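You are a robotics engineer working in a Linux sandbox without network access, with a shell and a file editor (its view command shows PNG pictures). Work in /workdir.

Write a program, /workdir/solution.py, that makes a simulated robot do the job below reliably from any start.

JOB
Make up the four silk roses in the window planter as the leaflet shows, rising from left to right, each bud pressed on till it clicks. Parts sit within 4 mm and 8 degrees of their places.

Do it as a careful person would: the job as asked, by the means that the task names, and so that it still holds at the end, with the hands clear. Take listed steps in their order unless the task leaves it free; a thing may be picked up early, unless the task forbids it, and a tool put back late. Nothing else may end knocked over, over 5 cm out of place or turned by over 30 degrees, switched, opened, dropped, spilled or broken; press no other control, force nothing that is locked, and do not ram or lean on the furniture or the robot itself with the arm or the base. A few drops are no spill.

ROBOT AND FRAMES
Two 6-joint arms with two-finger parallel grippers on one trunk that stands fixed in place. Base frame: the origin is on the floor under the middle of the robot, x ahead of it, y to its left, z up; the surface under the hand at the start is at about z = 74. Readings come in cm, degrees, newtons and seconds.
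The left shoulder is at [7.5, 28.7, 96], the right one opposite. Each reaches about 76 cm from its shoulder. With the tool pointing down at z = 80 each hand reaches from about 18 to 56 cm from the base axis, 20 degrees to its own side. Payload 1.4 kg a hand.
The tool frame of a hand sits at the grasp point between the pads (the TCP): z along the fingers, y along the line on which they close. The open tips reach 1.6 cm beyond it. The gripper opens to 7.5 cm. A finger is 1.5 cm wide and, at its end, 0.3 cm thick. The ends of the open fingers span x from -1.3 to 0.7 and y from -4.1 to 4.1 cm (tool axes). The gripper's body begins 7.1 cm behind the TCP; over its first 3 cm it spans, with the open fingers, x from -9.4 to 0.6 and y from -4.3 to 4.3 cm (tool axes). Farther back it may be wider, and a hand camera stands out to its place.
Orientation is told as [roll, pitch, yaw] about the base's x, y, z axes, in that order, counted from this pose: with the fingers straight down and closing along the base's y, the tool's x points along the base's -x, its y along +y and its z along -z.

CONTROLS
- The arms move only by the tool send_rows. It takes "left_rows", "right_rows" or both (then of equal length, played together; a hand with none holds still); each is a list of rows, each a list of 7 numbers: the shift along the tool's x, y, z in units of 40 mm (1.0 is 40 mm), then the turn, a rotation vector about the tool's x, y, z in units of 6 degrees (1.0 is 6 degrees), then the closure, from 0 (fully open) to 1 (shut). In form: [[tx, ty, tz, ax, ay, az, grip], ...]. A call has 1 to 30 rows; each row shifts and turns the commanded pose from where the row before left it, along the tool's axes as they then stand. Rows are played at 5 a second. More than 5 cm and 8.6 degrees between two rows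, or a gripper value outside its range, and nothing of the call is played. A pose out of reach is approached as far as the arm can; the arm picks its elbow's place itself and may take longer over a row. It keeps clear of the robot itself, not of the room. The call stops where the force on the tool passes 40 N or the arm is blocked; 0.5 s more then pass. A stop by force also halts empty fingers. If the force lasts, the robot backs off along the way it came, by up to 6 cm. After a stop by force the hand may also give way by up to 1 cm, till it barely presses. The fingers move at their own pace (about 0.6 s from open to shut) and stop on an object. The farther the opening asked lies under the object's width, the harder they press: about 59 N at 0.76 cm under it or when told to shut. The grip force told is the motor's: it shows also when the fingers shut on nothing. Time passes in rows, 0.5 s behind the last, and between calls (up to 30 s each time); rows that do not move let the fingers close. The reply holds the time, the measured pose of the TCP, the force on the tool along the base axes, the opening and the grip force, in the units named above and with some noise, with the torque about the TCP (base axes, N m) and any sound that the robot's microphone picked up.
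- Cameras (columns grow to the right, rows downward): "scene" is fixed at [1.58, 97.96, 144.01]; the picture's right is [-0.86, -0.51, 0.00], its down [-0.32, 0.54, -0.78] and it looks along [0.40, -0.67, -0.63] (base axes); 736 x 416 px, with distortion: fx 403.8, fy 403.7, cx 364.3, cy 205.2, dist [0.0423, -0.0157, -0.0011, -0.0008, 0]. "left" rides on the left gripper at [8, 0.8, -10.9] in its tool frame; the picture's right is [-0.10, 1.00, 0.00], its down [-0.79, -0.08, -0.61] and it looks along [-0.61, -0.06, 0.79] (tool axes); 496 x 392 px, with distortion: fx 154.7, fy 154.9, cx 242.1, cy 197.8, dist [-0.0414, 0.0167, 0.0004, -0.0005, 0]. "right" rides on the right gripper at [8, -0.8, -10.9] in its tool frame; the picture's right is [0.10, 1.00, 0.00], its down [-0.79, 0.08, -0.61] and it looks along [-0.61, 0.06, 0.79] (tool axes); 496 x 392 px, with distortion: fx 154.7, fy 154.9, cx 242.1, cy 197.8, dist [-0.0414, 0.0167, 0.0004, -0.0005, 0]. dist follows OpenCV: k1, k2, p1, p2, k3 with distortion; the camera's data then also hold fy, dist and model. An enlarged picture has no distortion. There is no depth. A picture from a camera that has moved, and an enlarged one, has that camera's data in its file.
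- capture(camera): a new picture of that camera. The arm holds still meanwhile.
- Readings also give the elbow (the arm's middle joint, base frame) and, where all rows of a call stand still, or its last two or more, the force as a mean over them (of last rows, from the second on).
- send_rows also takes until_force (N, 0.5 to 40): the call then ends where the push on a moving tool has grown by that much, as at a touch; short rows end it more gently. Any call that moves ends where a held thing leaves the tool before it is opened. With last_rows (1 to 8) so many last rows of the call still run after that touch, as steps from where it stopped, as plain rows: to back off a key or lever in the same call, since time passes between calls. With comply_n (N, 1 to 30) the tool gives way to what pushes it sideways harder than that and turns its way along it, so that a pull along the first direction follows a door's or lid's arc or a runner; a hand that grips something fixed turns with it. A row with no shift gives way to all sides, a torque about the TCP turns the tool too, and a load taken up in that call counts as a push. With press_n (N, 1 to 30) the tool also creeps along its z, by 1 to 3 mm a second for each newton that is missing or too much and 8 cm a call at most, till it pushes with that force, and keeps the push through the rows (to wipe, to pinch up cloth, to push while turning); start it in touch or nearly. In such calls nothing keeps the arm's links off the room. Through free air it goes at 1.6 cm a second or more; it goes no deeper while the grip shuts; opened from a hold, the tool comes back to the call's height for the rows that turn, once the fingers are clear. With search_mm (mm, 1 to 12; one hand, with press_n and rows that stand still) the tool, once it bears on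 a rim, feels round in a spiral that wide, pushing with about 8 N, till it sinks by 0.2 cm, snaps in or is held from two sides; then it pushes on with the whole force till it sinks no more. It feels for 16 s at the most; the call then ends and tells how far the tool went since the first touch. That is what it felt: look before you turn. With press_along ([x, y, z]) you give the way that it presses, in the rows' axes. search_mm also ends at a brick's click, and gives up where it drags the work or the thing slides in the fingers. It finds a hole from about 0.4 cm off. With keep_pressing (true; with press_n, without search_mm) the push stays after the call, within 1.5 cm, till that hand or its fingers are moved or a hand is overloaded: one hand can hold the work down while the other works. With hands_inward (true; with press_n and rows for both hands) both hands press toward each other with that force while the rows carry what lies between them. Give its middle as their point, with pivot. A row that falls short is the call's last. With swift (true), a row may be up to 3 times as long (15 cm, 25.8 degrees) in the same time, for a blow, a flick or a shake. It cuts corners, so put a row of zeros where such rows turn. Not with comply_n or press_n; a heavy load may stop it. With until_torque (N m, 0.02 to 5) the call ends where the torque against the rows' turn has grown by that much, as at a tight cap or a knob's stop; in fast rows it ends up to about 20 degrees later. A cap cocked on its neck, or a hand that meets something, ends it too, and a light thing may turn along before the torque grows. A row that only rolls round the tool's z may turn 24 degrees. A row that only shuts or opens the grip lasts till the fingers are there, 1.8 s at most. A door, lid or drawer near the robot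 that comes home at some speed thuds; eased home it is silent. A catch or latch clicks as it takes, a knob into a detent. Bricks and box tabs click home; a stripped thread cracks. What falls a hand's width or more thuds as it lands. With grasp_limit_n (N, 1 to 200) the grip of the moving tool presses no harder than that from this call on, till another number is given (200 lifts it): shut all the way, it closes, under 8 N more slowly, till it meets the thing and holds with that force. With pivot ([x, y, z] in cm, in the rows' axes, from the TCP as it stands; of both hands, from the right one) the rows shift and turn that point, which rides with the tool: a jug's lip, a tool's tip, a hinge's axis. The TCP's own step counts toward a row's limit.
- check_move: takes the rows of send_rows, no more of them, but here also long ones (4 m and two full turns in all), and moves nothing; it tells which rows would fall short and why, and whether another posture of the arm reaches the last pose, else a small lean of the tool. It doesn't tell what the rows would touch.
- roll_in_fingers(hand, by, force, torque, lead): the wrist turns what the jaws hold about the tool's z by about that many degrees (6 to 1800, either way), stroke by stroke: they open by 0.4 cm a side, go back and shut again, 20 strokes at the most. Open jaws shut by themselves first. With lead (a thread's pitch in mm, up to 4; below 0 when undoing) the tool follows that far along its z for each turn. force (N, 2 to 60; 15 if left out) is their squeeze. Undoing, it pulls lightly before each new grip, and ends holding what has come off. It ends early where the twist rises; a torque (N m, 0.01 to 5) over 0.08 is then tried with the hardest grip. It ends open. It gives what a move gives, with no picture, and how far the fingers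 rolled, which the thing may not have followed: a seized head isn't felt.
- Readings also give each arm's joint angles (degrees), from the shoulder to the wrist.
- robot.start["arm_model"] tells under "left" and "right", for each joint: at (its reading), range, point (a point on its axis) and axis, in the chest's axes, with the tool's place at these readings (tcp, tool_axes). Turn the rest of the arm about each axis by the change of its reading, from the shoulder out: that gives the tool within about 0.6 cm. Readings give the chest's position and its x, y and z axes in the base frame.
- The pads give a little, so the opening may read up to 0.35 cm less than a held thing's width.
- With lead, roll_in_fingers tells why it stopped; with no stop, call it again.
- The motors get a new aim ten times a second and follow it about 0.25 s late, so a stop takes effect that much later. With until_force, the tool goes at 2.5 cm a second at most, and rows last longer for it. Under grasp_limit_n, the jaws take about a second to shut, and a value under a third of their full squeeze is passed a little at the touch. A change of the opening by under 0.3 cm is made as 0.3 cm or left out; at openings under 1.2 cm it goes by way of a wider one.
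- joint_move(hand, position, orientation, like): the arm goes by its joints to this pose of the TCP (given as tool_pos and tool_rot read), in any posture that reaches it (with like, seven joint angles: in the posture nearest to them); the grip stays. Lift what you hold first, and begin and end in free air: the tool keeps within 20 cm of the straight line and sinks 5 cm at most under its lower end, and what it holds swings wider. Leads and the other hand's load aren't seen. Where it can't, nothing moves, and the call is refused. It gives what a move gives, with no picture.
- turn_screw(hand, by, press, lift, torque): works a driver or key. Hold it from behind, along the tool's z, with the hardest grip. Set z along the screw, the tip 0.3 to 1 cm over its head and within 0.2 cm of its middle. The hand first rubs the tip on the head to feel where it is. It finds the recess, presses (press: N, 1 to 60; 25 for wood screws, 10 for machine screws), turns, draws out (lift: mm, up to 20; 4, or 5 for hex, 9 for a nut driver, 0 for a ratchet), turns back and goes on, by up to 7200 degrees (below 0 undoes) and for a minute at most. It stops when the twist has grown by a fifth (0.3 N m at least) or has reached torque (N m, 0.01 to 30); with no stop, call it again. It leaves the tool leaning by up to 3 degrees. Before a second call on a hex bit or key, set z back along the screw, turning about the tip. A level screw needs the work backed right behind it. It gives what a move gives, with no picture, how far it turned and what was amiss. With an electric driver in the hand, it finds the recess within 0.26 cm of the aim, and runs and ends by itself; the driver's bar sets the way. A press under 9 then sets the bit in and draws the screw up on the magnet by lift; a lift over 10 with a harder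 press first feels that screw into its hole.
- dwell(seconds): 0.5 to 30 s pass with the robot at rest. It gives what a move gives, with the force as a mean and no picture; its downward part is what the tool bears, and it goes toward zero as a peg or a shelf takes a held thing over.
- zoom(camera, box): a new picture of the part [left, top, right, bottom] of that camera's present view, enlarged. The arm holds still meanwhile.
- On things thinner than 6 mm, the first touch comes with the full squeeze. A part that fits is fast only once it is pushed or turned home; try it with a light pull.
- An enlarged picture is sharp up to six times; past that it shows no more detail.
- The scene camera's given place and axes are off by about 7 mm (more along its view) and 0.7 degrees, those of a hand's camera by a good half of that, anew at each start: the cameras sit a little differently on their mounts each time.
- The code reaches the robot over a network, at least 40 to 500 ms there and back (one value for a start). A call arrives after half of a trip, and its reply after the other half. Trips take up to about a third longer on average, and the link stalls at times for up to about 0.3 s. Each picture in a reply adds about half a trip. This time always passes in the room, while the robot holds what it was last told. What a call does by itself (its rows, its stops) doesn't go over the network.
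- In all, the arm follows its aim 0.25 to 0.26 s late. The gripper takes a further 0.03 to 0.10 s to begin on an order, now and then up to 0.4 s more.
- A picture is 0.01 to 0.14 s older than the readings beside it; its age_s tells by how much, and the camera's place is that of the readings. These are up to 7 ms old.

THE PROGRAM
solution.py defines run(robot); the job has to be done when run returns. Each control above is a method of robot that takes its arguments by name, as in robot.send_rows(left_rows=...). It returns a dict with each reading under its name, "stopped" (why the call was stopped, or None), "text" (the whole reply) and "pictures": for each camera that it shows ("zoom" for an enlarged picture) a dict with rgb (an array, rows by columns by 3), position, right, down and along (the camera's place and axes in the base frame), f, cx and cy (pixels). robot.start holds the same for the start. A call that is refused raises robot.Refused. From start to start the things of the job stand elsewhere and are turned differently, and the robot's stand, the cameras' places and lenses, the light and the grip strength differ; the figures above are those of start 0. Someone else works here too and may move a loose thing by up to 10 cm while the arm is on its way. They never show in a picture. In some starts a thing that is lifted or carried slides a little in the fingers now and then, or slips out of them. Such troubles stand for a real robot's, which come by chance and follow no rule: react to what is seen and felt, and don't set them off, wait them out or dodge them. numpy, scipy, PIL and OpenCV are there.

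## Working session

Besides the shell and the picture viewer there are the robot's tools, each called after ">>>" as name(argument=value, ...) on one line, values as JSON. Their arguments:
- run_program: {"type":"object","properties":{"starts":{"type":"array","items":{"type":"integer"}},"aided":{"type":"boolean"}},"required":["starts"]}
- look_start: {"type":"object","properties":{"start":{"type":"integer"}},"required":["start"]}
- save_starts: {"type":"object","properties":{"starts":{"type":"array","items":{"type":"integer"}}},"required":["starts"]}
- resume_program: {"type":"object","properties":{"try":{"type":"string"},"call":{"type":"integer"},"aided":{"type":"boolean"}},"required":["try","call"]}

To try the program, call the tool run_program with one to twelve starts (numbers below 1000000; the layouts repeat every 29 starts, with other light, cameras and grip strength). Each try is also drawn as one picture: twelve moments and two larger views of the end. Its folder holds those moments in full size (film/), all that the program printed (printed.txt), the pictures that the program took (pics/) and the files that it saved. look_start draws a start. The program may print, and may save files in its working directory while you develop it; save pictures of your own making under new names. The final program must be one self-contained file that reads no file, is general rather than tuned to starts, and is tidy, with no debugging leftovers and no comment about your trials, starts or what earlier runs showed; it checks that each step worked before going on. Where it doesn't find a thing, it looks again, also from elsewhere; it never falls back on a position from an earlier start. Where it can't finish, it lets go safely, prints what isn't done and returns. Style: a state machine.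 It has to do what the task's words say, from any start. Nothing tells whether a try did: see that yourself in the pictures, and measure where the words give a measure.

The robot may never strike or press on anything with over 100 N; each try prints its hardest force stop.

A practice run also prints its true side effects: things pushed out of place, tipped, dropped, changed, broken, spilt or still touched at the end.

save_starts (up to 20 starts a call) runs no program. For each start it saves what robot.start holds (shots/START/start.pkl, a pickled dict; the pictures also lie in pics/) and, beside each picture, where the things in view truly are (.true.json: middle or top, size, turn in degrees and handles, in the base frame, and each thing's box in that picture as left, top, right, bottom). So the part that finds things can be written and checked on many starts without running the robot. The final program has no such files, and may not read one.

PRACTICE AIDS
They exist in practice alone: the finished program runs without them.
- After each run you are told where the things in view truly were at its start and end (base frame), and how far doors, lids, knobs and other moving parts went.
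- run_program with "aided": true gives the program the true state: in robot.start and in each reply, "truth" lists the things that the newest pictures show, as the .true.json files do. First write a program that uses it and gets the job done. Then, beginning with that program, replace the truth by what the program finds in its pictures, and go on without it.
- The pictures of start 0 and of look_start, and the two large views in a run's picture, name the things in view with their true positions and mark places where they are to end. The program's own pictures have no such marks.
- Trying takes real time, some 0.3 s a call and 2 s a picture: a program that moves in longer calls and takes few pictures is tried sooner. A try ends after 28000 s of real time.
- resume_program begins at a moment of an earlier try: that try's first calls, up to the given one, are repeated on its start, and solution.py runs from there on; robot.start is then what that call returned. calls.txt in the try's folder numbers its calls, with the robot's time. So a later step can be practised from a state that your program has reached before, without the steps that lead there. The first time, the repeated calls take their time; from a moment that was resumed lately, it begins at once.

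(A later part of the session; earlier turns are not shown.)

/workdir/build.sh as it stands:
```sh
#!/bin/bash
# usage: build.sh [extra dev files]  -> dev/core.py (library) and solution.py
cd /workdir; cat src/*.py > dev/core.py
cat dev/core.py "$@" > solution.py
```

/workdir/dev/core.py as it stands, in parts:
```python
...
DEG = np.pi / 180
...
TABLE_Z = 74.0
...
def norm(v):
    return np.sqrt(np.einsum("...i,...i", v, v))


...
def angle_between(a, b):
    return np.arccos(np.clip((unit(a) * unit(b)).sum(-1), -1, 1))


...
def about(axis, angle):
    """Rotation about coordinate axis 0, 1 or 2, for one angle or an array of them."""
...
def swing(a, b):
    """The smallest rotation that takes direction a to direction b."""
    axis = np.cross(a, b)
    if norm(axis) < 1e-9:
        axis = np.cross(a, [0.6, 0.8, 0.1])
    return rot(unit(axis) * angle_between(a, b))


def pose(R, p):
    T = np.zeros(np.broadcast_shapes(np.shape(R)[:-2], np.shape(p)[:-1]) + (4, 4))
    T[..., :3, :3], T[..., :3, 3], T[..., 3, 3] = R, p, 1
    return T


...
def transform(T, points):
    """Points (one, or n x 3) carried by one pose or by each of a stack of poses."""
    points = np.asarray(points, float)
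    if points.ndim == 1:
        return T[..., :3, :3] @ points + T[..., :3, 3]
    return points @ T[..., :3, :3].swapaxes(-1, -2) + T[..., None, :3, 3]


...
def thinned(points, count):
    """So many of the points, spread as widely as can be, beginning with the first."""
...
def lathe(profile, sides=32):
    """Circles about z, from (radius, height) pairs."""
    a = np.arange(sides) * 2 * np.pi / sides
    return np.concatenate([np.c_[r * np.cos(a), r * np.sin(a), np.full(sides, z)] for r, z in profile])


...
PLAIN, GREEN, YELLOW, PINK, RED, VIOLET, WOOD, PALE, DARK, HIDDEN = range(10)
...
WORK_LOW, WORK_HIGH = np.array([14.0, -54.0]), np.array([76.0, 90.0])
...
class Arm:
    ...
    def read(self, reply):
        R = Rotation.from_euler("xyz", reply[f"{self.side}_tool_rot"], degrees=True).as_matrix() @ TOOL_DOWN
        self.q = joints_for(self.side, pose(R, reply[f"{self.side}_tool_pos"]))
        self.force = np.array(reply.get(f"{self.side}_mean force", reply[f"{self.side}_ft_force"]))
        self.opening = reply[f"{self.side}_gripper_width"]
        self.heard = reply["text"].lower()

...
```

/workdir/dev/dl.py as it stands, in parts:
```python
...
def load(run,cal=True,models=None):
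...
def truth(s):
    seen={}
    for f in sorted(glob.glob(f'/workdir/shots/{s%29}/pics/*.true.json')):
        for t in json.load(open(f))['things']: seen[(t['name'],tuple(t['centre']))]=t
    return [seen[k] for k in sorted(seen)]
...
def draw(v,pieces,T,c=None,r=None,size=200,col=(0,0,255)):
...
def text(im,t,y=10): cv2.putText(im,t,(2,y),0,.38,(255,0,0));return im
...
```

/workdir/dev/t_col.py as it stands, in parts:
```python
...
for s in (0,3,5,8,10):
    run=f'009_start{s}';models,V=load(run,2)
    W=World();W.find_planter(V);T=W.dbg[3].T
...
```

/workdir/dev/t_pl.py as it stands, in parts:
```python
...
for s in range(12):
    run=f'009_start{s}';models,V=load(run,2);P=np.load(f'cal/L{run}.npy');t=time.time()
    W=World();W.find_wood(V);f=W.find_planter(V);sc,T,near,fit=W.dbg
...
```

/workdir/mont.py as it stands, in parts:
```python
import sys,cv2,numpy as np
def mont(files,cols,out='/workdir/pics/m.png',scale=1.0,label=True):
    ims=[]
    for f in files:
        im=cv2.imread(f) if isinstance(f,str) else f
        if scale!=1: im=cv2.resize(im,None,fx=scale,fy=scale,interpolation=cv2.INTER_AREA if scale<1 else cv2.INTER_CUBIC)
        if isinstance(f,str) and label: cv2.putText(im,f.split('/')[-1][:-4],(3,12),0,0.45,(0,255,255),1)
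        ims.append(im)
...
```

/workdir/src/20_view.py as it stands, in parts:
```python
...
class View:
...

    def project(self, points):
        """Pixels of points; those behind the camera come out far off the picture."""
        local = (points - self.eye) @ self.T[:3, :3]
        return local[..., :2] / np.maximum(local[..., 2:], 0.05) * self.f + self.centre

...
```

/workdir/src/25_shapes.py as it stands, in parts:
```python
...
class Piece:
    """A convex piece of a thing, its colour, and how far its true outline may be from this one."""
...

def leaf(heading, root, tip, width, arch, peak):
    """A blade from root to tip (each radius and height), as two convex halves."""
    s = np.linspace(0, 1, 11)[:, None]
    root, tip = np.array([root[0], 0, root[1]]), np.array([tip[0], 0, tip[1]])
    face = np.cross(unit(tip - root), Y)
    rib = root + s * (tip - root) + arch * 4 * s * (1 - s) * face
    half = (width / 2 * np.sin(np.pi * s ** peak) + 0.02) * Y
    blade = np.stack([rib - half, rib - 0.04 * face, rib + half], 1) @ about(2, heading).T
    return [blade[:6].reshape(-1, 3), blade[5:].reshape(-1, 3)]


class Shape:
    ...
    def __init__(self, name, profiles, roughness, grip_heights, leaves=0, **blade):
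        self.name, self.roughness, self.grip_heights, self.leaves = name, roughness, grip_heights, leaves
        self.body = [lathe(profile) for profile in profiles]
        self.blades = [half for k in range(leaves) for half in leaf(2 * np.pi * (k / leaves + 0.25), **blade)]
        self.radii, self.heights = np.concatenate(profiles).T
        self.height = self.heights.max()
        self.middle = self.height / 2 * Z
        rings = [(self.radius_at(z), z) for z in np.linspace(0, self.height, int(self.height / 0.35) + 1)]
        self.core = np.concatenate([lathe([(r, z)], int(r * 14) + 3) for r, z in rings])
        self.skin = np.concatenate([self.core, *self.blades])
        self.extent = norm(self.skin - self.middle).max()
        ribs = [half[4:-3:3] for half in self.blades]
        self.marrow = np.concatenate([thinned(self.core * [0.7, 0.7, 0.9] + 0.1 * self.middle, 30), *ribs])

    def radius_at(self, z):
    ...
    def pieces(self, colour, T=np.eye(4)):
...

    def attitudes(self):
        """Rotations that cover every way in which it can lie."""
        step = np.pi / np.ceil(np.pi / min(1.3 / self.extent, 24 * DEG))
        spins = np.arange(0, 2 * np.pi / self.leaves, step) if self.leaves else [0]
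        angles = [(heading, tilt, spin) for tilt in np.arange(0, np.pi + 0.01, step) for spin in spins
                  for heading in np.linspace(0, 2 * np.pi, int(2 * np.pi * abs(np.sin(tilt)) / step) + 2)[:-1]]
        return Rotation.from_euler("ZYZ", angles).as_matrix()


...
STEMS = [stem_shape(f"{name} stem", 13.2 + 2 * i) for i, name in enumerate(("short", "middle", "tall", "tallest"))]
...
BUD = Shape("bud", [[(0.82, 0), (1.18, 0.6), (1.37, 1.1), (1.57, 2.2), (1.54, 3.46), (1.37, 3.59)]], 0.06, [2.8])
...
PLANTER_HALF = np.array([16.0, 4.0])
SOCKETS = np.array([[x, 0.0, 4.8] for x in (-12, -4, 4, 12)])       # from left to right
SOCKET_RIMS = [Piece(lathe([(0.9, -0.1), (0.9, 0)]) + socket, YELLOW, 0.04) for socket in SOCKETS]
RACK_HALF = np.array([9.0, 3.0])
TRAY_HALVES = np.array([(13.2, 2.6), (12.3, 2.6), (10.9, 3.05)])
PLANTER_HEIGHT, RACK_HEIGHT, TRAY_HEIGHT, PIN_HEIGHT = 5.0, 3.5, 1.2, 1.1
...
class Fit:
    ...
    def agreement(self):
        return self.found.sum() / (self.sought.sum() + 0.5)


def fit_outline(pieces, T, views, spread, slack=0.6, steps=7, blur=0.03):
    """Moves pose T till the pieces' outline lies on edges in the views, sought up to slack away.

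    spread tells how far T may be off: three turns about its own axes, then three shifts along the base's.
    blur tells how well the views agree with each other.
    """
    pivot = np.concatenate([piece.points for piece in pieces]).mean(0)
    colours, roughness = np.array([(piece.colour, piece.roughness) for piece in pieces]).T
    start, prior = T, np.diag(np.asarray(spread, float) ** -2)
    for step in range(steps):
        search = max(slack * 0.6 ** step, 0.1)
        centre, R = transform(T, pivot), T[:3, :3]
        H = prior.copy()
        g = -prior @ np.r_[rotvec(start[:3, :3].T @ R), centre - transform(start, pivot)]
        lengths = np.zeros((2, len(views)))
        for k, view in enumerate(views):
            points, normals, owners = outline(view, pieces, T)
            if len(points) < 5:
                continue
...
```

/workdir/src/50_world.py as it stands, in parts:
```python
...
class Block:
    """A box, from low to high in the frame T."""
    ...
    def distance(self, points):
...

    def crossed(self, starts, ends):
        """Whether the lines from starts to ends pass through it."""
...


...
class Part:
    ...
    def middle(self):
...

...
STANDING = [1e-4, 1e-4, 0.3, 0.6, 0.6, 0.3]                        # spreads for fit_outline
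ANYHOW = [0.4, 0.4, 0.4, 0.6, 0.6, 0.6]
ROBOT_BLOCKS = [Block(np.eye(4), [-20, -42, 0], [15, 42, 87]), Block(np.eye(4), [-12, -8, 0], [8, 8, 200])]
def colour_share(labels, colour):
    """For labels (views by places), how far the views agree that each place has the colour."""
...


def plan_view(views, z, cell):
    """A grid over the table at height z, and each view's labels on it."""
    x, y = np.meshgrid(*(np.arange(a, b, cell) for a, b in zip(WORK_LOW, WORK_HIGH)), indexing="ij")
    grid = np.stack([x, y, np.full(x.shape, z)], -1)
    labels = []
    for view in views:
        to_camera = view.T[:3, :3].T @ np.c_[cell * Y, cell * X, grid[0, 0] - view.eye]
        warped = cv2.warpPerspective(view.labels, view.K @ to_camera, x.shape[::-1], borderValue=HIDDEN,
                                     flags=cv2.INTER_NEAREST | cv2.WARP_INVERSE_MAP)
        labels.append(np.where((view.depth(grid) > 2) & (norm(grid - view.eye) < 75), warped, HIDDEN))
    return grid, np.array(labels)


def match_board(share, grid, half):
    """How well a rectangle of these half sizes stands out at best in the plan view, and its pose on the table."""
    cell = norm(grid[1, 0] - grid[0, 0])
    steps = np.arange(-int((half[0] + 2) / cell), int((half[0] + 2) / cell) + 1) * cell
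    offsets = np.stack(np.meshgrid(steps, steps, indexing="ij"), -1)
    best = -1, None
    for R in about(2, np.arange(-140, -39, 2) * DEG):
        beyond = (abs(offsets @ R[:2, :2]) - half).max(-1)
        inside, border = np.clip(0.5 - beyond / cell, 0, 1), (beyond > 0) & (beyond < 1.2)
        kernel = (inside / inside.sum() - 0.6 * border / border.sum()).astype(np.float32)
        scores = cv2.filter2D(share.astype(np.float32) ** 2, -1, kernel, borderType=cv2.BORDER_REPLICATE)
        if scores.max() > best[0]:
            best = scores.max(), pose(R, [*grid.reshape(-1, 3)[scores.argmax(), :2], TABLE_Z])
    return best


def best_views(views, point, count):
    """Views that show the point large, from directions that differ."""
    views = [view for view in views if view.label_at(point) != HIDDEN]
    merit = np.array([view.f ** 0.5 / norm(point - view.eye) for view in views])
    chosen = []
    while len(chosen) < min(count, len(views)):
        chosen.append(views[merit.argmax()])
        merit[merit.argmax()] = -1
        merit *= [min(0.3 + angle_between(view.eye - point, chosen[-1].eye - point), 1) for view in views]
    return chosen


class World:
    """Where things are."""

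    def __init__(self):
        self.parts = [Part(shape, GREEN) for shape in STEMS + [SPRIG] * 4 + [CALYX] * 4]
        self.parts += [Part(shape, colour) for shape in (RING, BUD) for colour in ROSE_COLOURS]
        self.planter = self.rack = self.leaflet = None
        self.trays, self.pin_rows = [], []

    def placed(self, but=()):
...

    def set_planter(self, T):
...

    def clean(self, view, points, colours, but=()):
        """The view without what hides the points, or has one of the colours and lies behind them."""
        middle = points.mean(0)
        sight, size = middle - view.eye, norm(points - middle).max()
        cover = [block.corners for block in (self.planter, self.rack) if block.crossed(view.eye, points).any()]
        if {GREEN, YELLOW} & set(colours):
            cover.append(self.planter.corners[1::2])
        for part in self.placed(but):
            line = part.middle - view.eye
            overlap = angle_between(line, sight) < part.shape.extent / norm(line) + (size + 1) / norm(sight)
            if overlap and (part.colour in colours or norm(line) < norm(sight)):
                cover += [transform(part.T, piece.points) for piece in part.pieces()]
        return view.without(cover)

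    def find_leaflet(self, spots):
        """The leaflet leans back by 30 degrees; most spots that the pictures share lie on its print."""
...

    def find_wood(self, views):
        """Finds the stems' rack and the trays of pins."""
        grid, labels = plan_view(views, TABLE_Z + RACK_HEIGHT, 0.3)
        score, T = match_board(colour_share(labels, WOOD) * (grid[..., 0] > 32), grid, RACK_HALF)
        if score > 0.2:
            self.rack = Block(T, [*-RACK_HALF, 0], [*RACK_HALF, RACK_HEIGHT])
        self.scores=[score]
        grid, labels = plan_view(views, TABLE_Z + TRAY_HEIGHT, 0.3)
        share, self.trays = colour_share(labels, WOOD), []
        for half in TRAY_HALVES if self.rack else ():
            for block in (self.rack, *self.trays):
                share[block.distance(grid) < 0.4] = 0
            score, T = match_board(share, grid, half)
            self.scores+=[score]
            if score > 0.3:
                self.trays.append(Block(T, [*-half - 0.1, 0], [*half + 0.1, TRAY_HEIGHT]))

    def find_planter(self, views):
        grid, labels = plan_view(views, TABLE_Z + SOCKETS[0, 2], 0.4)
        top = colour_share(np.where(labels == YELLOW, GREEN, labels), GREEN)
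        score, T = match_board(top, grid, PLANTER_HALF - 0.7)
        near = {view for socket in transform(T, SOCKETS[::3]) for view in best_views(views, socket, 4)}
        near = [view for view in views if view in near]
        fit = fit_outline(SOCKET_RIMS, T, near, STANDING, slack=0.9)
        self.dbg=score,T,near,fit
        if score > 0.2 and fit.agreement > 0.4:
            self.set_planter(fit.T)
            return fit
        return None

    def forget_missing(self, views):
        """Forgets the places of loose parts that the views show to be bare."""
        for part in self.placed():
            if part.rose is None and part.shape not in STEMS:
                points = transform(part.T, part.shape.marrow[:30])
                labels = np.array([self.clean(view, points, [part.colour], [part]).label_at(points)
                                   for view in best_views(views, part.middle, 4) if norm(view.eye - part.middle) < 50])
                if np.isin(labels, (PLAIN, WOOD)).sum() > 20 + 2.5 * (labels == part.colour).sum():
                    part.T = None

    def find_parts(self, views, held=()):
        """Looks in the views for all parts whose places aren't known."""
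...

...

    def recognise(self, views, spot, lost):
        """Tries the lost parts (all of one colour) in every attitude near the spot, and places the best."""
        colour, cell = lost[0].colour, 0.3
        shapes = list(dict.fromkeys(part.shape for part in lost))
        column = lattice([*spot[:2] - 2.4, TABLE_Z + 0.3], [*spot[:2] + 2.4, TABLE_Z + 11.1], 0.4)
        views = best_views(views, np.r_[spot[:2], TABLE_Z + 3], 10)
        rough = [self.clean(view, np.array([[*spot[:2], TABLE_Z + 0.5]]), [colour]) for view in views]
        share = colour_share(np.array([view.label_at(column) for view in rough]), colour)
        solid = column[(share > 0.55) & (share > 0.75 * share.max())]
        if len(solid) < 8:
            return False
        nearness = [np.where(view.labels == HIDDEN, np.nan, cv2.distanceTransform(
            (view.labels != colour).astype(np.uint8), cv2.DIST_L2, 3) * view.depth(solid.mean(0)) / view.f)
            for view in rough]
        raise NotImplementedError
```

```bash
cd /workdir && python - <<'E'
p='/workdir/src/50_world.py';s=open(p).read()
a=s.index("def plan_view");b=s.index("def best_views")
s=s[:a]+'''def plan_view(views, z, cell, low=WORK_LOW, high=WORK_HIGH):
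    """A grid over the table at height z, and each view's labels on it."""
    x, y = np.meshgrid(*(np.arange(a, b, cell) for a, b in zip(low, high)), indexing="ij")
    grid = np.stack([x, y, np.full(x.shape, z)], -1)
    labels = np.full((len(views), *x.shape), HIDDEN, np.uint8)
    for view, own in zip(views, labels):
        to_camera = view.T[:3, :3].T @ np.array([cell * Y, cell * X, grid[0, 0] - view.eye]).T
        warped = cv2.warpPerspective(view.labels, view.K @ to_camera, x.shape[::-1], borderValue=HIDDEN,
                                     flags=cv2.INTER_NEAREST | cv2.WARP_INVERSE_MAP)
        depth = x * view.T[0, 2] + y * view.T[1, 2] + view.depth(z * Z)
        np.copyto(own, warped, where=(depth > 2) & (depth < 62))
    return grid, labels


def match_figure(share, grid, centres, half):
    """Finds rectangles of these half sizes and centres, in a row from left to right, in a plan view.

    Returns how well they stand out and their pose on the table.
    """
    cell = norm(grid[1, 0] - grid[0, 0])
    steps = np.arange(-int(15 / cell), int(15 / cell) + 1) * cell
    offsets = np.stack(np.meshgrid(steps, steps, indexing="ij"), -1)
    best = -1, None
    for R in about(2, np.arange(-150, -29, 2) * DEG):
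        beyond = np.min([np.maximum(*(abs(offsets @ R[:2, :2] - centre) - half).T).T for centre in centres], 0)
        inside, border = np.clip(0.5 - beyond / cell, 0, 1), (beyond > 0) & (beyond < 1.2)
        kernel = (inside / inside.sum() - 0.6 * border / border.sum()).astype(np.float32)
        scores = cv2.filter2D(share.astype(np.float32) ** 2, -1, kernel, borderType=cv2.BORDER_REPLICATE)
        if scores.max() > best[0]:
            best = scores.max(), pose(R, [*grid.reshape(-1, 3)[scores.argmax(), :2], TABLE_Z])
    return best


'''+s[b:]
s=s.replace("match_board(colour_share(labels, WOOD) * (grid[..., 0] > 32), grid, RACK_HALF)","match_figure(colour_share(labels, WOOD) * (grid[..., 0] > 32), grid, [0], RACK_HALF)")
s=s.replace("match_board(share, grid, half)","match_figure(share, grid, [0], half)")
s=s.replace("        self.scores=[score]\n","").replace("            self.scores+=[score]\n","")
a=s.index("    def find_planter");b=s.index("    def forget_missing")
s=s[:a]+'''    def find_planter(self, views):
        """Finds the planter by its four brass sockets."""
        grid, labels = plan_view(views, TABLE_Z + PLANTER_HEIGHT, 0.3)
        brass = colour_share(np.where(labels == GREEN, PLAIN, labels), YELLOW)
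        _, T = match_figure(brass, grid, SOCKETS[:, :2], 0.85)
        near = {view for socket in transform(T, SOCKETS[::3]) for view in best_views(views, socket, 4)}
        fit = fit_outline(SOCKET_RIMS, T, [view for view in views if view in near], STANDING, slack=0.8)
        if fit.agreement > 0.45:
            self.set_planter(fit.T)
        return fit.agreement > 0.45

'''+s[b:]
a=s.index("    def recognise")
s=s[:a]+'''    def recognise(self, views, spot, lost):
        """Tries the lost parts (all of one colour) in every attitude near the spot, and places the best."""
        colour, cell = lost[0].colour, 0.3
        shapes = list(dict.fromkeys(part.shape for part in lost))
        foot = np.r_[spot[:2], TABLE_Z + 0.6]
        views = [self.clean(view, np.array([foot + 3 * Z, foot + 8 * Z]), [colour], around=4)
                 for view in best_views(views, foot + 2 * Z, 10)]
        views = [view for view in views if not self.planter.crossed(view.eye, foot)]
        extent = max(shape.extent for shape in shapes)
        low, high = spot[:2] - 1.5 * extent - 2.5, spot[:2] + 1.5 * extent + 2.5
        layers = [plan_view(views, TABLE_Z + z, cell, low, high) for z in np.arange(-0.6, 2 * extent + 6, cell)]
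        grid = np.stack([places for places, _ in layers], 2)
        share = ndimage.gaussian_filter(np.stack([colour_share(labels, colour) for _, labels in layers], 2), 0.7)
        near = share * (norm(grid[..., :2] - spot[:2]) < 2.5)
        solid = grid[near > max(0.4, 0.8 * near.max())]
        if len(solid) < 3:
            return False
        guesses = [guess for shape in shapes for guess in guess_poses(shape, thinned(solid, 90), share, grid)]
        guesses = [guess for guess in guesses if guess[0] > max(0.2, 0.7 * max(g[0] for g in guesses))]
        fits = [(self.fit_loose(shape, colour, T, views[:5]), shape) for _, shape, T in guesses]
        self.dbg.append((spot,[(round(g[0],2),g[1].name,round(f.agreement,2),round(f.merit,1),round(f.doubt,2)) for g,(f,_) in zip(guesses,fits)]))
        fits = [(fit, shape) for fit, shape in fits if fit.agreement > 0.55 and fit.doubt < 0.15]
        if fits:
            fit, shape = max(fits, key=lambda pair: pair[0].merit)
            part=next(part for part in lost if part.shape is shape);part.T = fit.T
            part.dbg=fit,views
        return bool(fits)

    def fit_loose(self, shape, colour, T, views, but=()):
        """Fits a part that lies about; one that is nearly upright is taken to stand if it fits as well so."""
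        views = [self.clean(view, transform(T, shape.marrow), [colour], but) for view in views]
        fit = fit_outline(shape.pieces(colour), T, views, ANYHOW)
        if shape not in STEMS and angle_between(fit.T[:3, 2], Z) < 12 * DEG:
            R = swing(fit.T[:3, 2], Z) @ fit.T[:3, :3]
            upright = pose(R, transform(fit.T, shape.middle) - shape.middle)
            standing = fit_outline(shape.pieces(colour), upright, views, STANDING, slack=0.2, steps=3)
            if standing.agreement > fit.agreement - 0.06:
                return standing
        return fit


'''
s=s.replace('''class World:''','''def guess_poses(shape, anchors, share, grid):
    """A few unlike poses, each with its score, in which the shape fills the places that have its colour."""
    cell, origin = norm(grid[1, 0, 0] - grid[0, 0, 0]), grid[0, 0, 0]
    turns, anchor = shape.attitudes(), shape.body[0].mean(0)
    strides = np.array(share.strides) // share.itemsize
    offsets = np.rint((shape.marrow - anchor) @ turns.swapaxes(1, 2) / cell).astype(int) @ strides
    scores = np.array([share.take(offsets + index, mode="clip").mean(1)
                       for index in np.rint((anchors - origin) / cell).astype(int) @ strides])
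    poses, scores = pose(turns, anchors[scores.argmax(0)] - turns @ anchor), scores.max(0)
    guesses = []
    for kind in (turns[:, 2, 2] > 0.999, turns[:, 2, 2] < -0.999, True, True):
        best = (scores * kind).argmax()
        guesses.append((scores[best], shape, poses[best]))
        scores = scores * (angle_between(turns[:, :, 2], turns[best, :, 2]) > 35 * DEG)
    return guesses


class World:''')
s=s.replace("def clean(self, view, points, colours, but=()):","def clean(self, view, points, colours, but=(), around=1.0):").replace("(size + 1) / norm(sight)","(size + around) / norm(sight)")
open(p,'w').write(s)
p='/workdir/src/25_shapes.py';s=open(p).read()
s=s.replace("[x, 0.0, 4.8]","[x, 0.0, 5.0]").replace("lathe([(0.9, -0.1), (0.9, 0)]) + socket","lathe([(0.99, -0.12), (0.99, 0)]) + socket")
s=s.replace('''        return self.found.sum() / (self.sought.sum() + 0.5)
''','''        return self.found.sum() / (self.sought.sum() + 0.5)

    @property
    def merit(self):
        return self.found.sum() * self.agreement ** 3
''')
open(p,'w').write(s)
E
./build.sh; cd dev; cat > t_map.py <<'E'
from dl import *
for s in map(int,sys.argv[1:]):
    run=f'009_start{s}';models,V=load(run,2);P=np.load(f'cal/L{run}.npy');t=time.process_time()
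    W=World();W.dbg=[];W.find_leaflet(P);W.find_wood(V);f=W.find_planter(V);W.find_parts(V)
    TR=truth(s);E=[];bad=[]
    for tr in TR:
        c=np.array(tr['centre'])
        if 'planter' in tr['name']: E.append(W.planter.T[:3,3]+2.5*Z-c);continue
        P=[p for p in W.placed() if str(p)==tr['name'].replace('rose ','')]
        p=min(P,key=lambda p:norm(p.middle-c)) if P else None
        if p is None or norm(p.middle-c)>1.2 or abs(angle_between(p.T[:3,2],Z)/DEG-tr['tilt'])>7: bad.append((tr['name'],tr['centre'],tr['tilt'],p and (p.middle,round(angle_between(p.T[:3,2],Z)/DEG))))
        else: E.append(p.middle-c)
    E=np.array(E)
    print(s,f'{time.process_time()-t:.0f}s',len(W.dbg),E.mean(0),E.std(0),'minagr',round(min(p.dbg[0].agreement for p in W.placed()),2),'lost',[str(p) for p in W.parts if p.T is None],'BAD',bad,'buds',[(round(angle_between(p.T[:3,2],Z)/DEG),round(float(p.middle[2]),1)) for p in W.placed() if p.shape is BUD])
    ims=[text(draw(p.dbg[1][0],p.pieces(),p.T,size=150),f'{s} {p} {p.dbg[0].agreement:.2f}') for p in W.placed()]
    pickle.dump((ims,W.dbg),open(f'/tmp/map{s}.pkl','wb'))
E
export OMP_NUM_THREADS=1 OPENBLAS_NUM_THREADS=1; (python t_map.py {0..5} & python t_map.py {6..11}; wait) | sort -n
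```

```text
0 12s 21 [ 0.05  0.   -0.03] [0.19 0.15 0.05] minagr 0.56 lost ['tallest stem', 'leaf sprig'] BAD [('leaf sprig', [29.6, 52.5, 75.0], 103, (array([36.78, 61.07, 77.12]), 0)), ('middle rose stem', [51.0, 66.8, 82.4], 0, (array([51.07, 62.23, 86.14]), 2)), ('short rose stem', [50.6, 57.8, 81.4], 0, (array([51.22, 66.68, 84.35]), 0)), ('tall rose stem', [50.4, 53.3, 83.4], 0, (array([50.6 , 53.02, 85.68]), 2)), ('tallest rose stem', [50.8, 62.3, 84.4], 0, None)] buds [(148, 76.3), (0, 75.8), (0, 75.8), (0, 75.9)]
1 11s 21 [-0.4   0.02  0.04] [0.08 0.1  0.04] minagr 0.6 lost ['tall stem', 'tallest stem', 'leaf sprig', 'calyx'] BAD [('leaf sprig', [51.2, 48.2, 75.0], 103, (array([55.26, 34.38, 76.05]), 0)), ('middle rose stem', [55.4, 59.4, 82.4], 0, (array([55.37, 54.7 , 86.05]), 3)), ('rose calyx', [34.6, 46.4, 74.8], 53, (array([36.53, 13.34, 74.89]), 0)), ('short rose stem', [56.1, 50.5, 81.4], 0, (array([56.17, 45.84, 85.07]), 0)), ('tall rose stem', [56.5, 46.0, 83.4], 0, None), ('tallest rose stem', [55.8, 54.9, 84.4], 0, None)] buds [(0, 75.9), (79, 75.4), (90, 75.6), (0, 75.8)]
2 13s 21 [-0.39  0.08 -0.02] [0.08 0.11 0.08] minagr 0.55 lost [] BAD [('middle rose stem', [58.7, 57.8, 82.4], 0, (array([65.97,  6.54, 79.21]), 98)), ('short rose stem', [54.3, 50.0, 81.4], 0, (array([58.6 , 58.21, 77.55]), 177)), ('tall rose stem', [52.1, 46.1, 83.4], 0, (array([51.81, 46.13, 85.76]), 1)), ('tallest rose stem', [56.5, 53.9, 84.4], 0, (array([56.22, 53.76, 86.91]), 3))] buds [(0, 77.1), (0, 77.1), (0, 75.9), (0, 75.7)]
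3 13s 20 [-0.3   0.11 -0.04] [0.15 0.07 0.08] minagr 0.61 lost ['tallest stem'] BAD [('middle rose stem', [42.6, 57.5, 82.4], 0, (array([43.28, 53.18, 85.99]), 0)), ('short rose stem', [44.3, 48.6, 81.4], 0, (array([42.41, 57.61, 83.11]), 0)), ('tall rose stem', [45.2, 44.2, 83.4], 0, (array([44.92, 44.34, 85.71]), 0)), ('tallest rose stem', [43.5, 53.1, 84.4], 0, None)] buds [(0, 77.1), (0, 77.0), (0, 75.9), (0, 75.7)]
4 14s 19 [-0.27  0.02 -0.01] [0.08 0.07 0.09] minagr 0.72 lost ['short stem', 'tall stem', 'tallest stem'] BAD [('middle rose stem', [46.4, 62.0, 82.4], 0, (array([45.88, 57.59, 86.04]), 1)), ('short rose stem', [46.1, 53.0, 81.4], 0, None), ('tall rose stem', [45.9, 48.5, 83.4], 0, None), ('tallest rose stem', [46.3, 57.5, 84.4], 0, None)] buds [(0, 77.1), (0, 75.9), (0, 75.9), (0, 75.9)]
5 13s 19 [-0.19 -0.02 -0.13] [0.12 0.05 0.1 ] minagr 0.56 lost ['middle stem', 'tallest stem', 'calyx'] BAD [('middle rose stem', [48.2, 53.7, 82.4], 0, None), ('rose calyx', [29.7, 1.7, 75.3], 66, (array([ 40.25, -10.51,  74.75]), 0)), ('short rose stem', [46.2, 45.0, 81.4], 0, (array([48.16, 53.62, 83.6 ]), 2)), ('tall rose stem', [45.3, 40.6, 83.4], 0, (array([47.07, 49.13, 85.13]), 2)), ('tallest rose stem', [47.2, 49.3, 84.4], 0, None)] buds [(0, 75.9), (0, 75.9), (0, 75.9), (0, 77.2)]
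6 13s 22 [-0.03  0.08 -0.08] [0.12 0.07 0.07] minagr 0.7 lost ['tall stem', 'tallest stem'] BAD [('middle rose stem', [46.1, 61.1, 82.4], 0, (array([46.88, 56.7 , 86.06]), 2)), ('short rose stem', [47.3, 52.2, 81.4], 0, (array([48.16, 47.78, 85.01]), 1)), ('tall rose stem', [48.0, 47.7, 83.4], 0, None), ('tallest rose stem', [46.7, 56.6, 84.4], 0, None)] buds [(0, 75.9), (0, 75.9), (88, 75.6), (0, 77.1)]
7 12s 22 [-0.38  0.08 -0.1 ] [0.1  0.13 0.16] minagr 0.63 lost ['tall stem', 'tallest stem'] BAD [('middle rose stem', [45.2, 62.2, 82.4], 0, (array([45.01, 57.93, 86.12]), 0)), ('short rose stem', [45.8, 53.2, 81.4], 0, (array([45.75, 48.79, 84.99]), 1)), ('tall rose stem', [46.1, 48.7, 83.4], 0, None), ('tallest rose stem', [45.5, 57.7, 84.4], 0, None)] buds [(0, 77.1), (0, 76.0), (0, 76.0), (88, 75.6)]
8 14s 22 [-0.32  0.14 -0.05] [0.07 0.11 0.09] minagr 0.57 lost ['tallest stem', 'leaf sprig'] BAD [('leaf sprig', [56.4, 52.1, 76.0], 0, (array([38.56, 60.4 , 75.87]), 0)), ('middle rose stem', [49.6, 62.5, 82.4], 0, (array([48.59, 58.18, 86.2 ]), 0)), ('short rose stem', [48.3, 53.6, 81.4], 0, (array([49.3 , 62.66, 83.63]), 1)), ('tall rose stem', [47.7, 49.1, 83.4], 0, (array([47.43, 49.16, 85.74]), 1)), ('tallest rose stem', [49.0, 58.0, 84.4], 0, None)] buds [(0, 75.9), (83, 75.5), (91, 75.5), (0, 75.8)]
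9 15s 21 [-0.56 -0.1  -0.01] [0.08 0.15 0.06] minagr 0.66 lost ['tallest stem'] BAD [('middle rose stem', [45.0, 60.2, 82.4], 0, (array([44.69, 46.47, 84.32]), 0)), ('short rose stem', [45.2, 51.2, 81.4], 0, (array([44.48, 60.1 , 83.12]), 1)), ('tall rose stem', [45.3, 46.7, 83.4], 0, (array([44.57, 55.61, 85.11]), 1)), ('tallest rose stem', [45.1, 55.7, 84.4], 0, None)] buds [(0, 75.8), (0, 75.7), (88, 75.6), (73, 75.2)]
10 15s 21 [-0.3  -0.02  0.04] [0.17 0.1  0.05] minagr 0.57 lost ['tallest stem'] BAD [('middle rose stem', [50.3, 45.5, 82.4], 0, (array([53.54, 32.26, 84.57]), 0)), ('short rose stem', [52.7, 36.8, 81.4], 0, (array([50.34, 45.35, 83.99]), 2)), ('tall rose stem', [53.8, 32.5, 83.4], 0, (array([51.21, 40.94, 85.43]), 0)), ('tallest rose stem', [51.5, 41.1, 84.4], 0, None)] buds [(0, 77.1), (90, 75.4), (0, 75.9), (0, 77.1)]
11 14s 23 [0.04 0.1  0.04] [0.11 0.08 0.08] minagr 0.56 lost ['tallest stem', 'leaf sprig'] BAD [('leaf sprig', [40.4, 44.0, 75.2], 70, (array([48.01, 56.32, 75.99]), 0)), ('middle rose stem', [45.4, 46.2, 82.4], 0, (array([44.99, 32.78, 84.9 ]), 0)), ('short rose stem', [45.2, 37.2, 81.4], 0, (array([45.32, 46.17, 83.9 ]), 1)), ('tall rose stem', [45.0, 32.7, 83.4], 0, (array([45.08, 41.7 , 86.  ]), 1)), ('tallest rose stem', [45.3, 41.7, 84.4], 0, None)] buds [(0, 75.8), (0, 75.8), (89, 75.6), (0, 75.8)]
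```

```bash
cd /workdir && python - <<'E'
p='/workdir/src/50_world.py';s=open(p).read()
s=s.replace('''    def forget_missing''','''    def find_stems(self, views):
        """Finds which stem stands in which hole of the rack."""
        fits = []
        for hole in transform(self.rack.T, RACK_HOLES):
            line = hole + np.outer([4, 12, 19], Z)
            near = [self.clean(view, line, [GREEN]) for view in best_views(views, line[1], 6)]
            fits.append([fit_outline(above(stem.pieces(GREEN), RACK_HEIGHT), pose(np.eye(3), hole), near, LEANING)
                         for stem in STEMS])
        order = max(itertools.permutations(fits), key=lambda rows: sum(row[k].merit for k, row in enumerate(rows)))
        for k, row in enumerate(order):
            if row[k].agreement > 0.45:
                self.parts[k].T = row[k].T
                self.parts[k].dbg=row[k],near

    def forget_missing''')
s=s.replace('''ANYHOW = ''','''LEANING = [1.5 * DEG, 1.5 * DEG, 1e-4, 0.5, 0.5, 0.15]
ANYHOW = ''')
s=s.replace('''    guesses = []
    for kind''','''    lowest = poses[:, 2, 3] + (turns[:, 2] @ shape.skin.T).min(1) - TABLE_Z
    scores, guesses = scores * (lowest > -0.8) * (lowest < PLANTER_HEIGHT + 0.5), []
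    for kind''')
open(p,'w').write(s)
p='/workdir/src/25_shapes.py';s=open(p).read()
s=s.replace('''TRAY_HALVES''','''RACK_HOLES = np.array([[x, 0.0, 0.8] for x in (-6.75, -2.25, 2.25, 6.75)])
TRAY_HALVES''')
s=s.replace('''def leaf(''','''def above(pieces, height):
    """What shows of an upright thing's pieces above a height."""
    return [Piece(np.maximum(piece.points, [-np.inf, -np.inf, height]), piece.colour, piece.roughness)
            for piece in pieces if piece.points[:, 2].max() > height + 0.1]


def leaf(''')
open(p,'w').write(s)
E
./build.sh; cd dev; sed -i 's/W.find_parts(V)/W.find_stems(V);W.find_parts(V)/' t_map.py
cat >> t_map.py <<'E'
    for b in bad:
        c=np.array(b[1])+E.mean(0)
        cv2.imwrite(f'/tmp/bad{s}_{int(c[1])}.png',np.hstack([text(draw(W.clean(v,c[None],[GREEN]),[Piece(lathe([(.05,0)]),GREEN,0)],pose(np.eye(3),c),r=5 if 'sprig' in b[0] else 2.5,size=130),f'{s}') for v in best_views(V,c,5)]))
        for sp,g in W.dbg:
            if norm(sp[:2]-c[:2])<3: print(s,'   ',sp[:2],' '.join(f'{a[1][-5:]}:{a[0]:.2f}/{a[2]:.2f}/{a[4]:.2f}' for a in g))
E
rm -f /tmp/bad*; export OMP_NUM_THREADS=1 OPENBLAS_NUM_THREADS=1; (python t_map.py {0..5} & python t_map.py {6..11}; wait) | sort -n -s | sed 's/buds.*//'; cd ..; python mont.py 2 1 /tmp/bad*.png
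```

```text
0 9s 16 [ 0.09 -0.03 -0.06] [0.17 0.14 0.08] minagr 0.47 lost [] BAD [] 
1 13s 21 [-0.4   0.02  0.04] [0.08 0.1  0.04] minagr 0.6 lost ['tall stem', 'tallest stem', 'leaf sprig', 'calyx'] BAD [('leaf sprig', [51.2, 48.2, 75.0], 103, (array([55.26, 34.38, 76.05]), 0)), ('middle rose stem', [55.4, 59.4, 82.4], 0, (array([55.37, 54.7 , 86.05]), 3)), ('rose calyx', [34.6, 46.4, 74.8], 53, (array([36.53, 13.34, 74.89]), 0)), ('short rose stem', [56.1, 50.5, 81.4], 0, (array([56.17, 45.84, 85.07]), 0)), ('tall rose stem', [56.5, 46.0, 83.4], 0, None), ('tallest rose stem', [55.8, 54.9, 84.4], 0, None)] 
1     [50.4 46.1]  stem:0.59/0.14/0.14  stem:0.58/0.16/0.12 sprig:0.63/0.47/0.09 sprig:0.74/0.31/0.08 sprig:0.74/0.29/0.10 calyx:0.65/0.29/0.08 calyx:0.65/0.33/0.08 calyx:0.78/0.35/0.07 calyx:0.75/0.37/0.09
1     [55.3 59.4]  stem:0.30/0.43/0.11  stem:0.27/0.17/0.26 sprig:0.34/0.20/0.07 sprig:0.35/0.18/0.09 sprig:0.32/0.12/0.14 sprig:0.30/0.13/0.17 calyx:0.27/0.20/0.11 calyx:0.25/0.14/0.07
1     [34.3  46.45] sprig:0.43/0.06/0.11 sprig:0.43/0.13/0.06 sprig:0.40/0.09/0.09 calyx:0.39/0.26/0.04 calyx:0.39/0.22/0.05 calyx:0.52/0.45/0.04 calyx:0.49/0.33/0.04
1     [56.35 50.65] 
1     [56.   45.75]  stem:0.41/0.60/0.06  stem:0.30/0.21/0.19  stem:0.39/0.49/0.08  stem:0.30/0.43/0.10
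1     [55.3  54.85]  stem:0.41/0.62/0.09  stem:0.34/0.32/0.10  stem:0.31/0.58/0.09  stem:0.30/0.49/0.11
2 9s 17 [-0.36  0.09 -0.05] [0.09 0.1  0.09] minagr 0.57 lost [] BAD [] 
3 9s 16 [-0.29  0.11 -0.1 ] [0.13 0.06 0.12] minagr 0.64 lost [] BAD [] 
4 9s 16 [-0.27  0.02 -0.07] [0.07 0.06 0.14] minagr 0.63 lost [] BAD [] 
5 11s 17 [-0.16 -0.04 -0.17] [0.11 0.06 0.11] minagr 0.65 lost ['middle stem', 'calyx'] BAD [('middle rose stem', [48.2, 53.7, 82.4], 0, None), ('rose calyx', [29.7, 1.7, 75.3], 66, (array([ 40.25, -10.51,  74.75]), 0))] 
5     [48.3 53.8]  stem:0.28/0.42/0.23 calyx:0.22/0.16/0.09 calyx:0.21/0.13/0.12
5     [29.75  1.65] sprig:0.49/0.10/0.09 sprig:0.45/0.10/0.06 sprig:0.44/0.10/0.08 calyx:0.48/0.26/0.04 calyx:0.48/0.30/0.03 calyx:0.60/0.38/0.04 calyx:0.57/0.48/0.03
6 9s 16 [ 0.02  0.09 -0.13] [0.13 0.06 0.1 ] minagr 0.61 lost [] BAD [] 
7 8s 16 [-0.38  0.11 -0.15] [0.09 0.13 0.16] minagr 0.59 lost [] BAD [] 
8 9s 16 [-0.29  0.13 -0.09] [0.07 0.1  0.1 ] minagr 0.62 lost [] BAD [] 
9 9s 16 [-0.57 -0.12 -0.06] [0.08 0.13 0.1 ] minagr 0.71 lost ['violet bud'] BAD [] 
10 9s 16 [-0.27 -0.04  0.02] [0.16 0.09 0.07] minagr 0.52 lost [] BAD [] 
11 9s 17 [0.01 0.07 0.01] [0.11 0.08 0.08] minagr 0.61 lost [] BAD [] 
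```

View /workdir/pics/m.png

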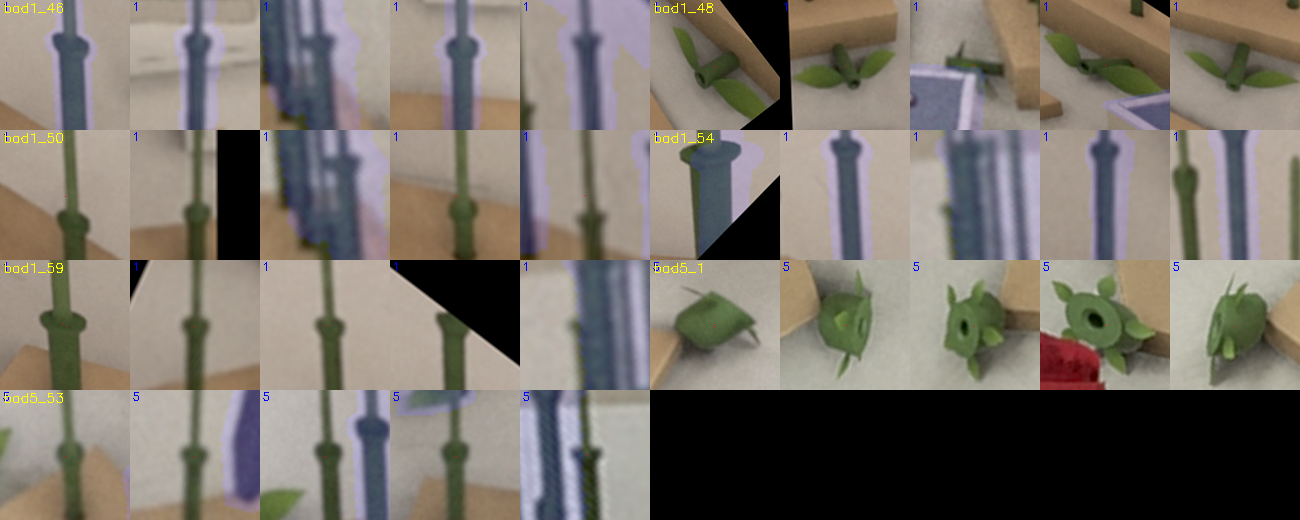

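```bash
cd /workdir && python - <<'E'
p='/workdir/src/50_world.py';s=open(p).read()
a=s.index("    def find_wood");b=s.index("    def find_planter")
s=s[:a]+'''    def find_rack(self, views):
        """Finds the rack by the row of stems in it."""
        layers = [plan_view(views, TABLE_Z + z, 0.25) for z in (4.5, 5.5, 6.5, 8, 10)]
        share = np.mean([colour_share(labels, GREEN) for _, labels in layers], 0)
        score, T = match_figure(share, layers[0][0], RACK_HOLES[:, :2], 0.3)
        self.sc=score
        if score > 0.08:
            self.rack = Block(T, [*-RACK_HALF, 0], [*RACK_HALF, RACK_HEIGHT])

    def find_trays(self, views):
        grid, labels = plan_view(views, TABLE_Z + TRAY_HEIGHT, 0.3)
        share, self.trays = colour_share(labels, WOOD), []
        for half in TRAY_HALVES:
            for block in (self.rack, *self.trays):
                share[block.distance(grid) < 0.4] = 0
            score, T = match_figure(share, grid, [0], half)
            if score > 0.3:
                self.trays.append(Block(T, [*-half - 0.1, 0], [*half + 0.1, TRAY_HEIGHT]))

'''+s[b:]
s=s.replace('''        layers = [plan_view(views, TABLE_Z + z, cell, low, high) for z in''','''        bold = [view.thickened(colour, 0.18 * view.f / view.depth(foot)) for view in views]
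        layers = [plan_view(bold, TABLE_Z + z, cell, low, high) for z in''')
s=s.replace("for _, labels in layers], 2), 0.7)","for _, labels in layers], 2), 0.5)")
s=s.replace("fit = fit_outline(shape.pieces(colour), T, views, ANYHOW)","fit = fit_outline(shape.pieces(colour), T, views, ANYHOW, slack=min(0.2 * shape.extent, 0.8), steps=9)")
s=s.replace("turns[:, 2, 2] < -0.999, True, True)","turns[:, 2, 2] < -0.999, True, True, True)").replace("> 35 * DEG)","> 25 * DEG)")
s=s.replace('''        fits = [(self.fit_loose(shape, colour, T, views[:5]), shape) for _, shape, T in guesses]
''','''        fits = []
        guesses.sort(key=lambda guess: -guess[0])
        for _, shape, T in guesses:
            fits.append((self.fit_loose(shape, colour, T, views[:5]), shape))
''')
s=s.replace("max(0.2, 0.7 * max(","max(0.3, 0.8 * max(")
open(p,'w').write(s)
p='/workdir/src/25_shapes.py';s=open(p).read()
s=s.replace('''        ribs = [half[4:-3:3] for half in self.blades]
        self.marrow = np.concatenate([thinned(self.core * [0.7, 0.7, 0.9] + 0.1 * self.middle, 30), *ribs])
''','''        ribs = [half[7::9] for half in self.blades]
        self.marrow = np.concatenate([thinned(self.core * 0.95 + 0.05 * self.middle, 24), *ribs, *ribs])
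''').replace("min(1.3 / self.extent, 24 * DEG)","min(1.3 / self.extent, 18 * DEG)").replace("slack * 0.6 ** step, 0.1","slack * 0.7 ** step, 0.1")
open(p,'w').write(s)
p='/workdir/src/20_view.py';s=open(p).read()
s=s.replace('''    def project(''','''    def thickened(self, colour, pixels):
        """A copy in which the colour reaches so many pixels farther."""
        view = copy.copy(self)
        near = cv2.distanceTransform((self.labels != colour).astype(np.uint8), cv2.DIST_L2, 3) < pixels + 0.4
        view.labels = np.where(near, colour, self.labels)
        return view

    def project(''')
open(p,'w').write(s)
E
./build.sh; cd dev; sed -i "s/print(s,f'{time/print(s,round(W.sc,2),f'{time/" t_map.py; rm -f /tmp/bad*; export OMP_NUM_THREADS=1 OPENBLAS_NUM_THREADS=1; (python t_map.py {0..5} & python t_map.py {6..11}; wait) | sort -n -s
```

```text
Traceback (most recent call last):
  File "/workdir/dev/t_map.py", line 4, in <module>
    W=World();W.dbg=[];W.find_leaflet(P);W.find_wood(V);f=W.find_planter(V);W.find_stems(V);W.find_parts(V)
                                         ^^^^^^^^^^^
AttributeError: 'World' object has no attribute 'find_wood'
Traceback (most recent call last):
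  File "/workdir/dev/t_map.py", line 4, in <module>
    W=World();W.dbg=[];W.find_leaflet(P);W.find_wood(V);f=W.find_planter(V);W.find_stems(V);W.find_parts(V)
                                         ^^^^^^^^^^^
AttributeError: 'World' object has no attribute 'find_wood'
```

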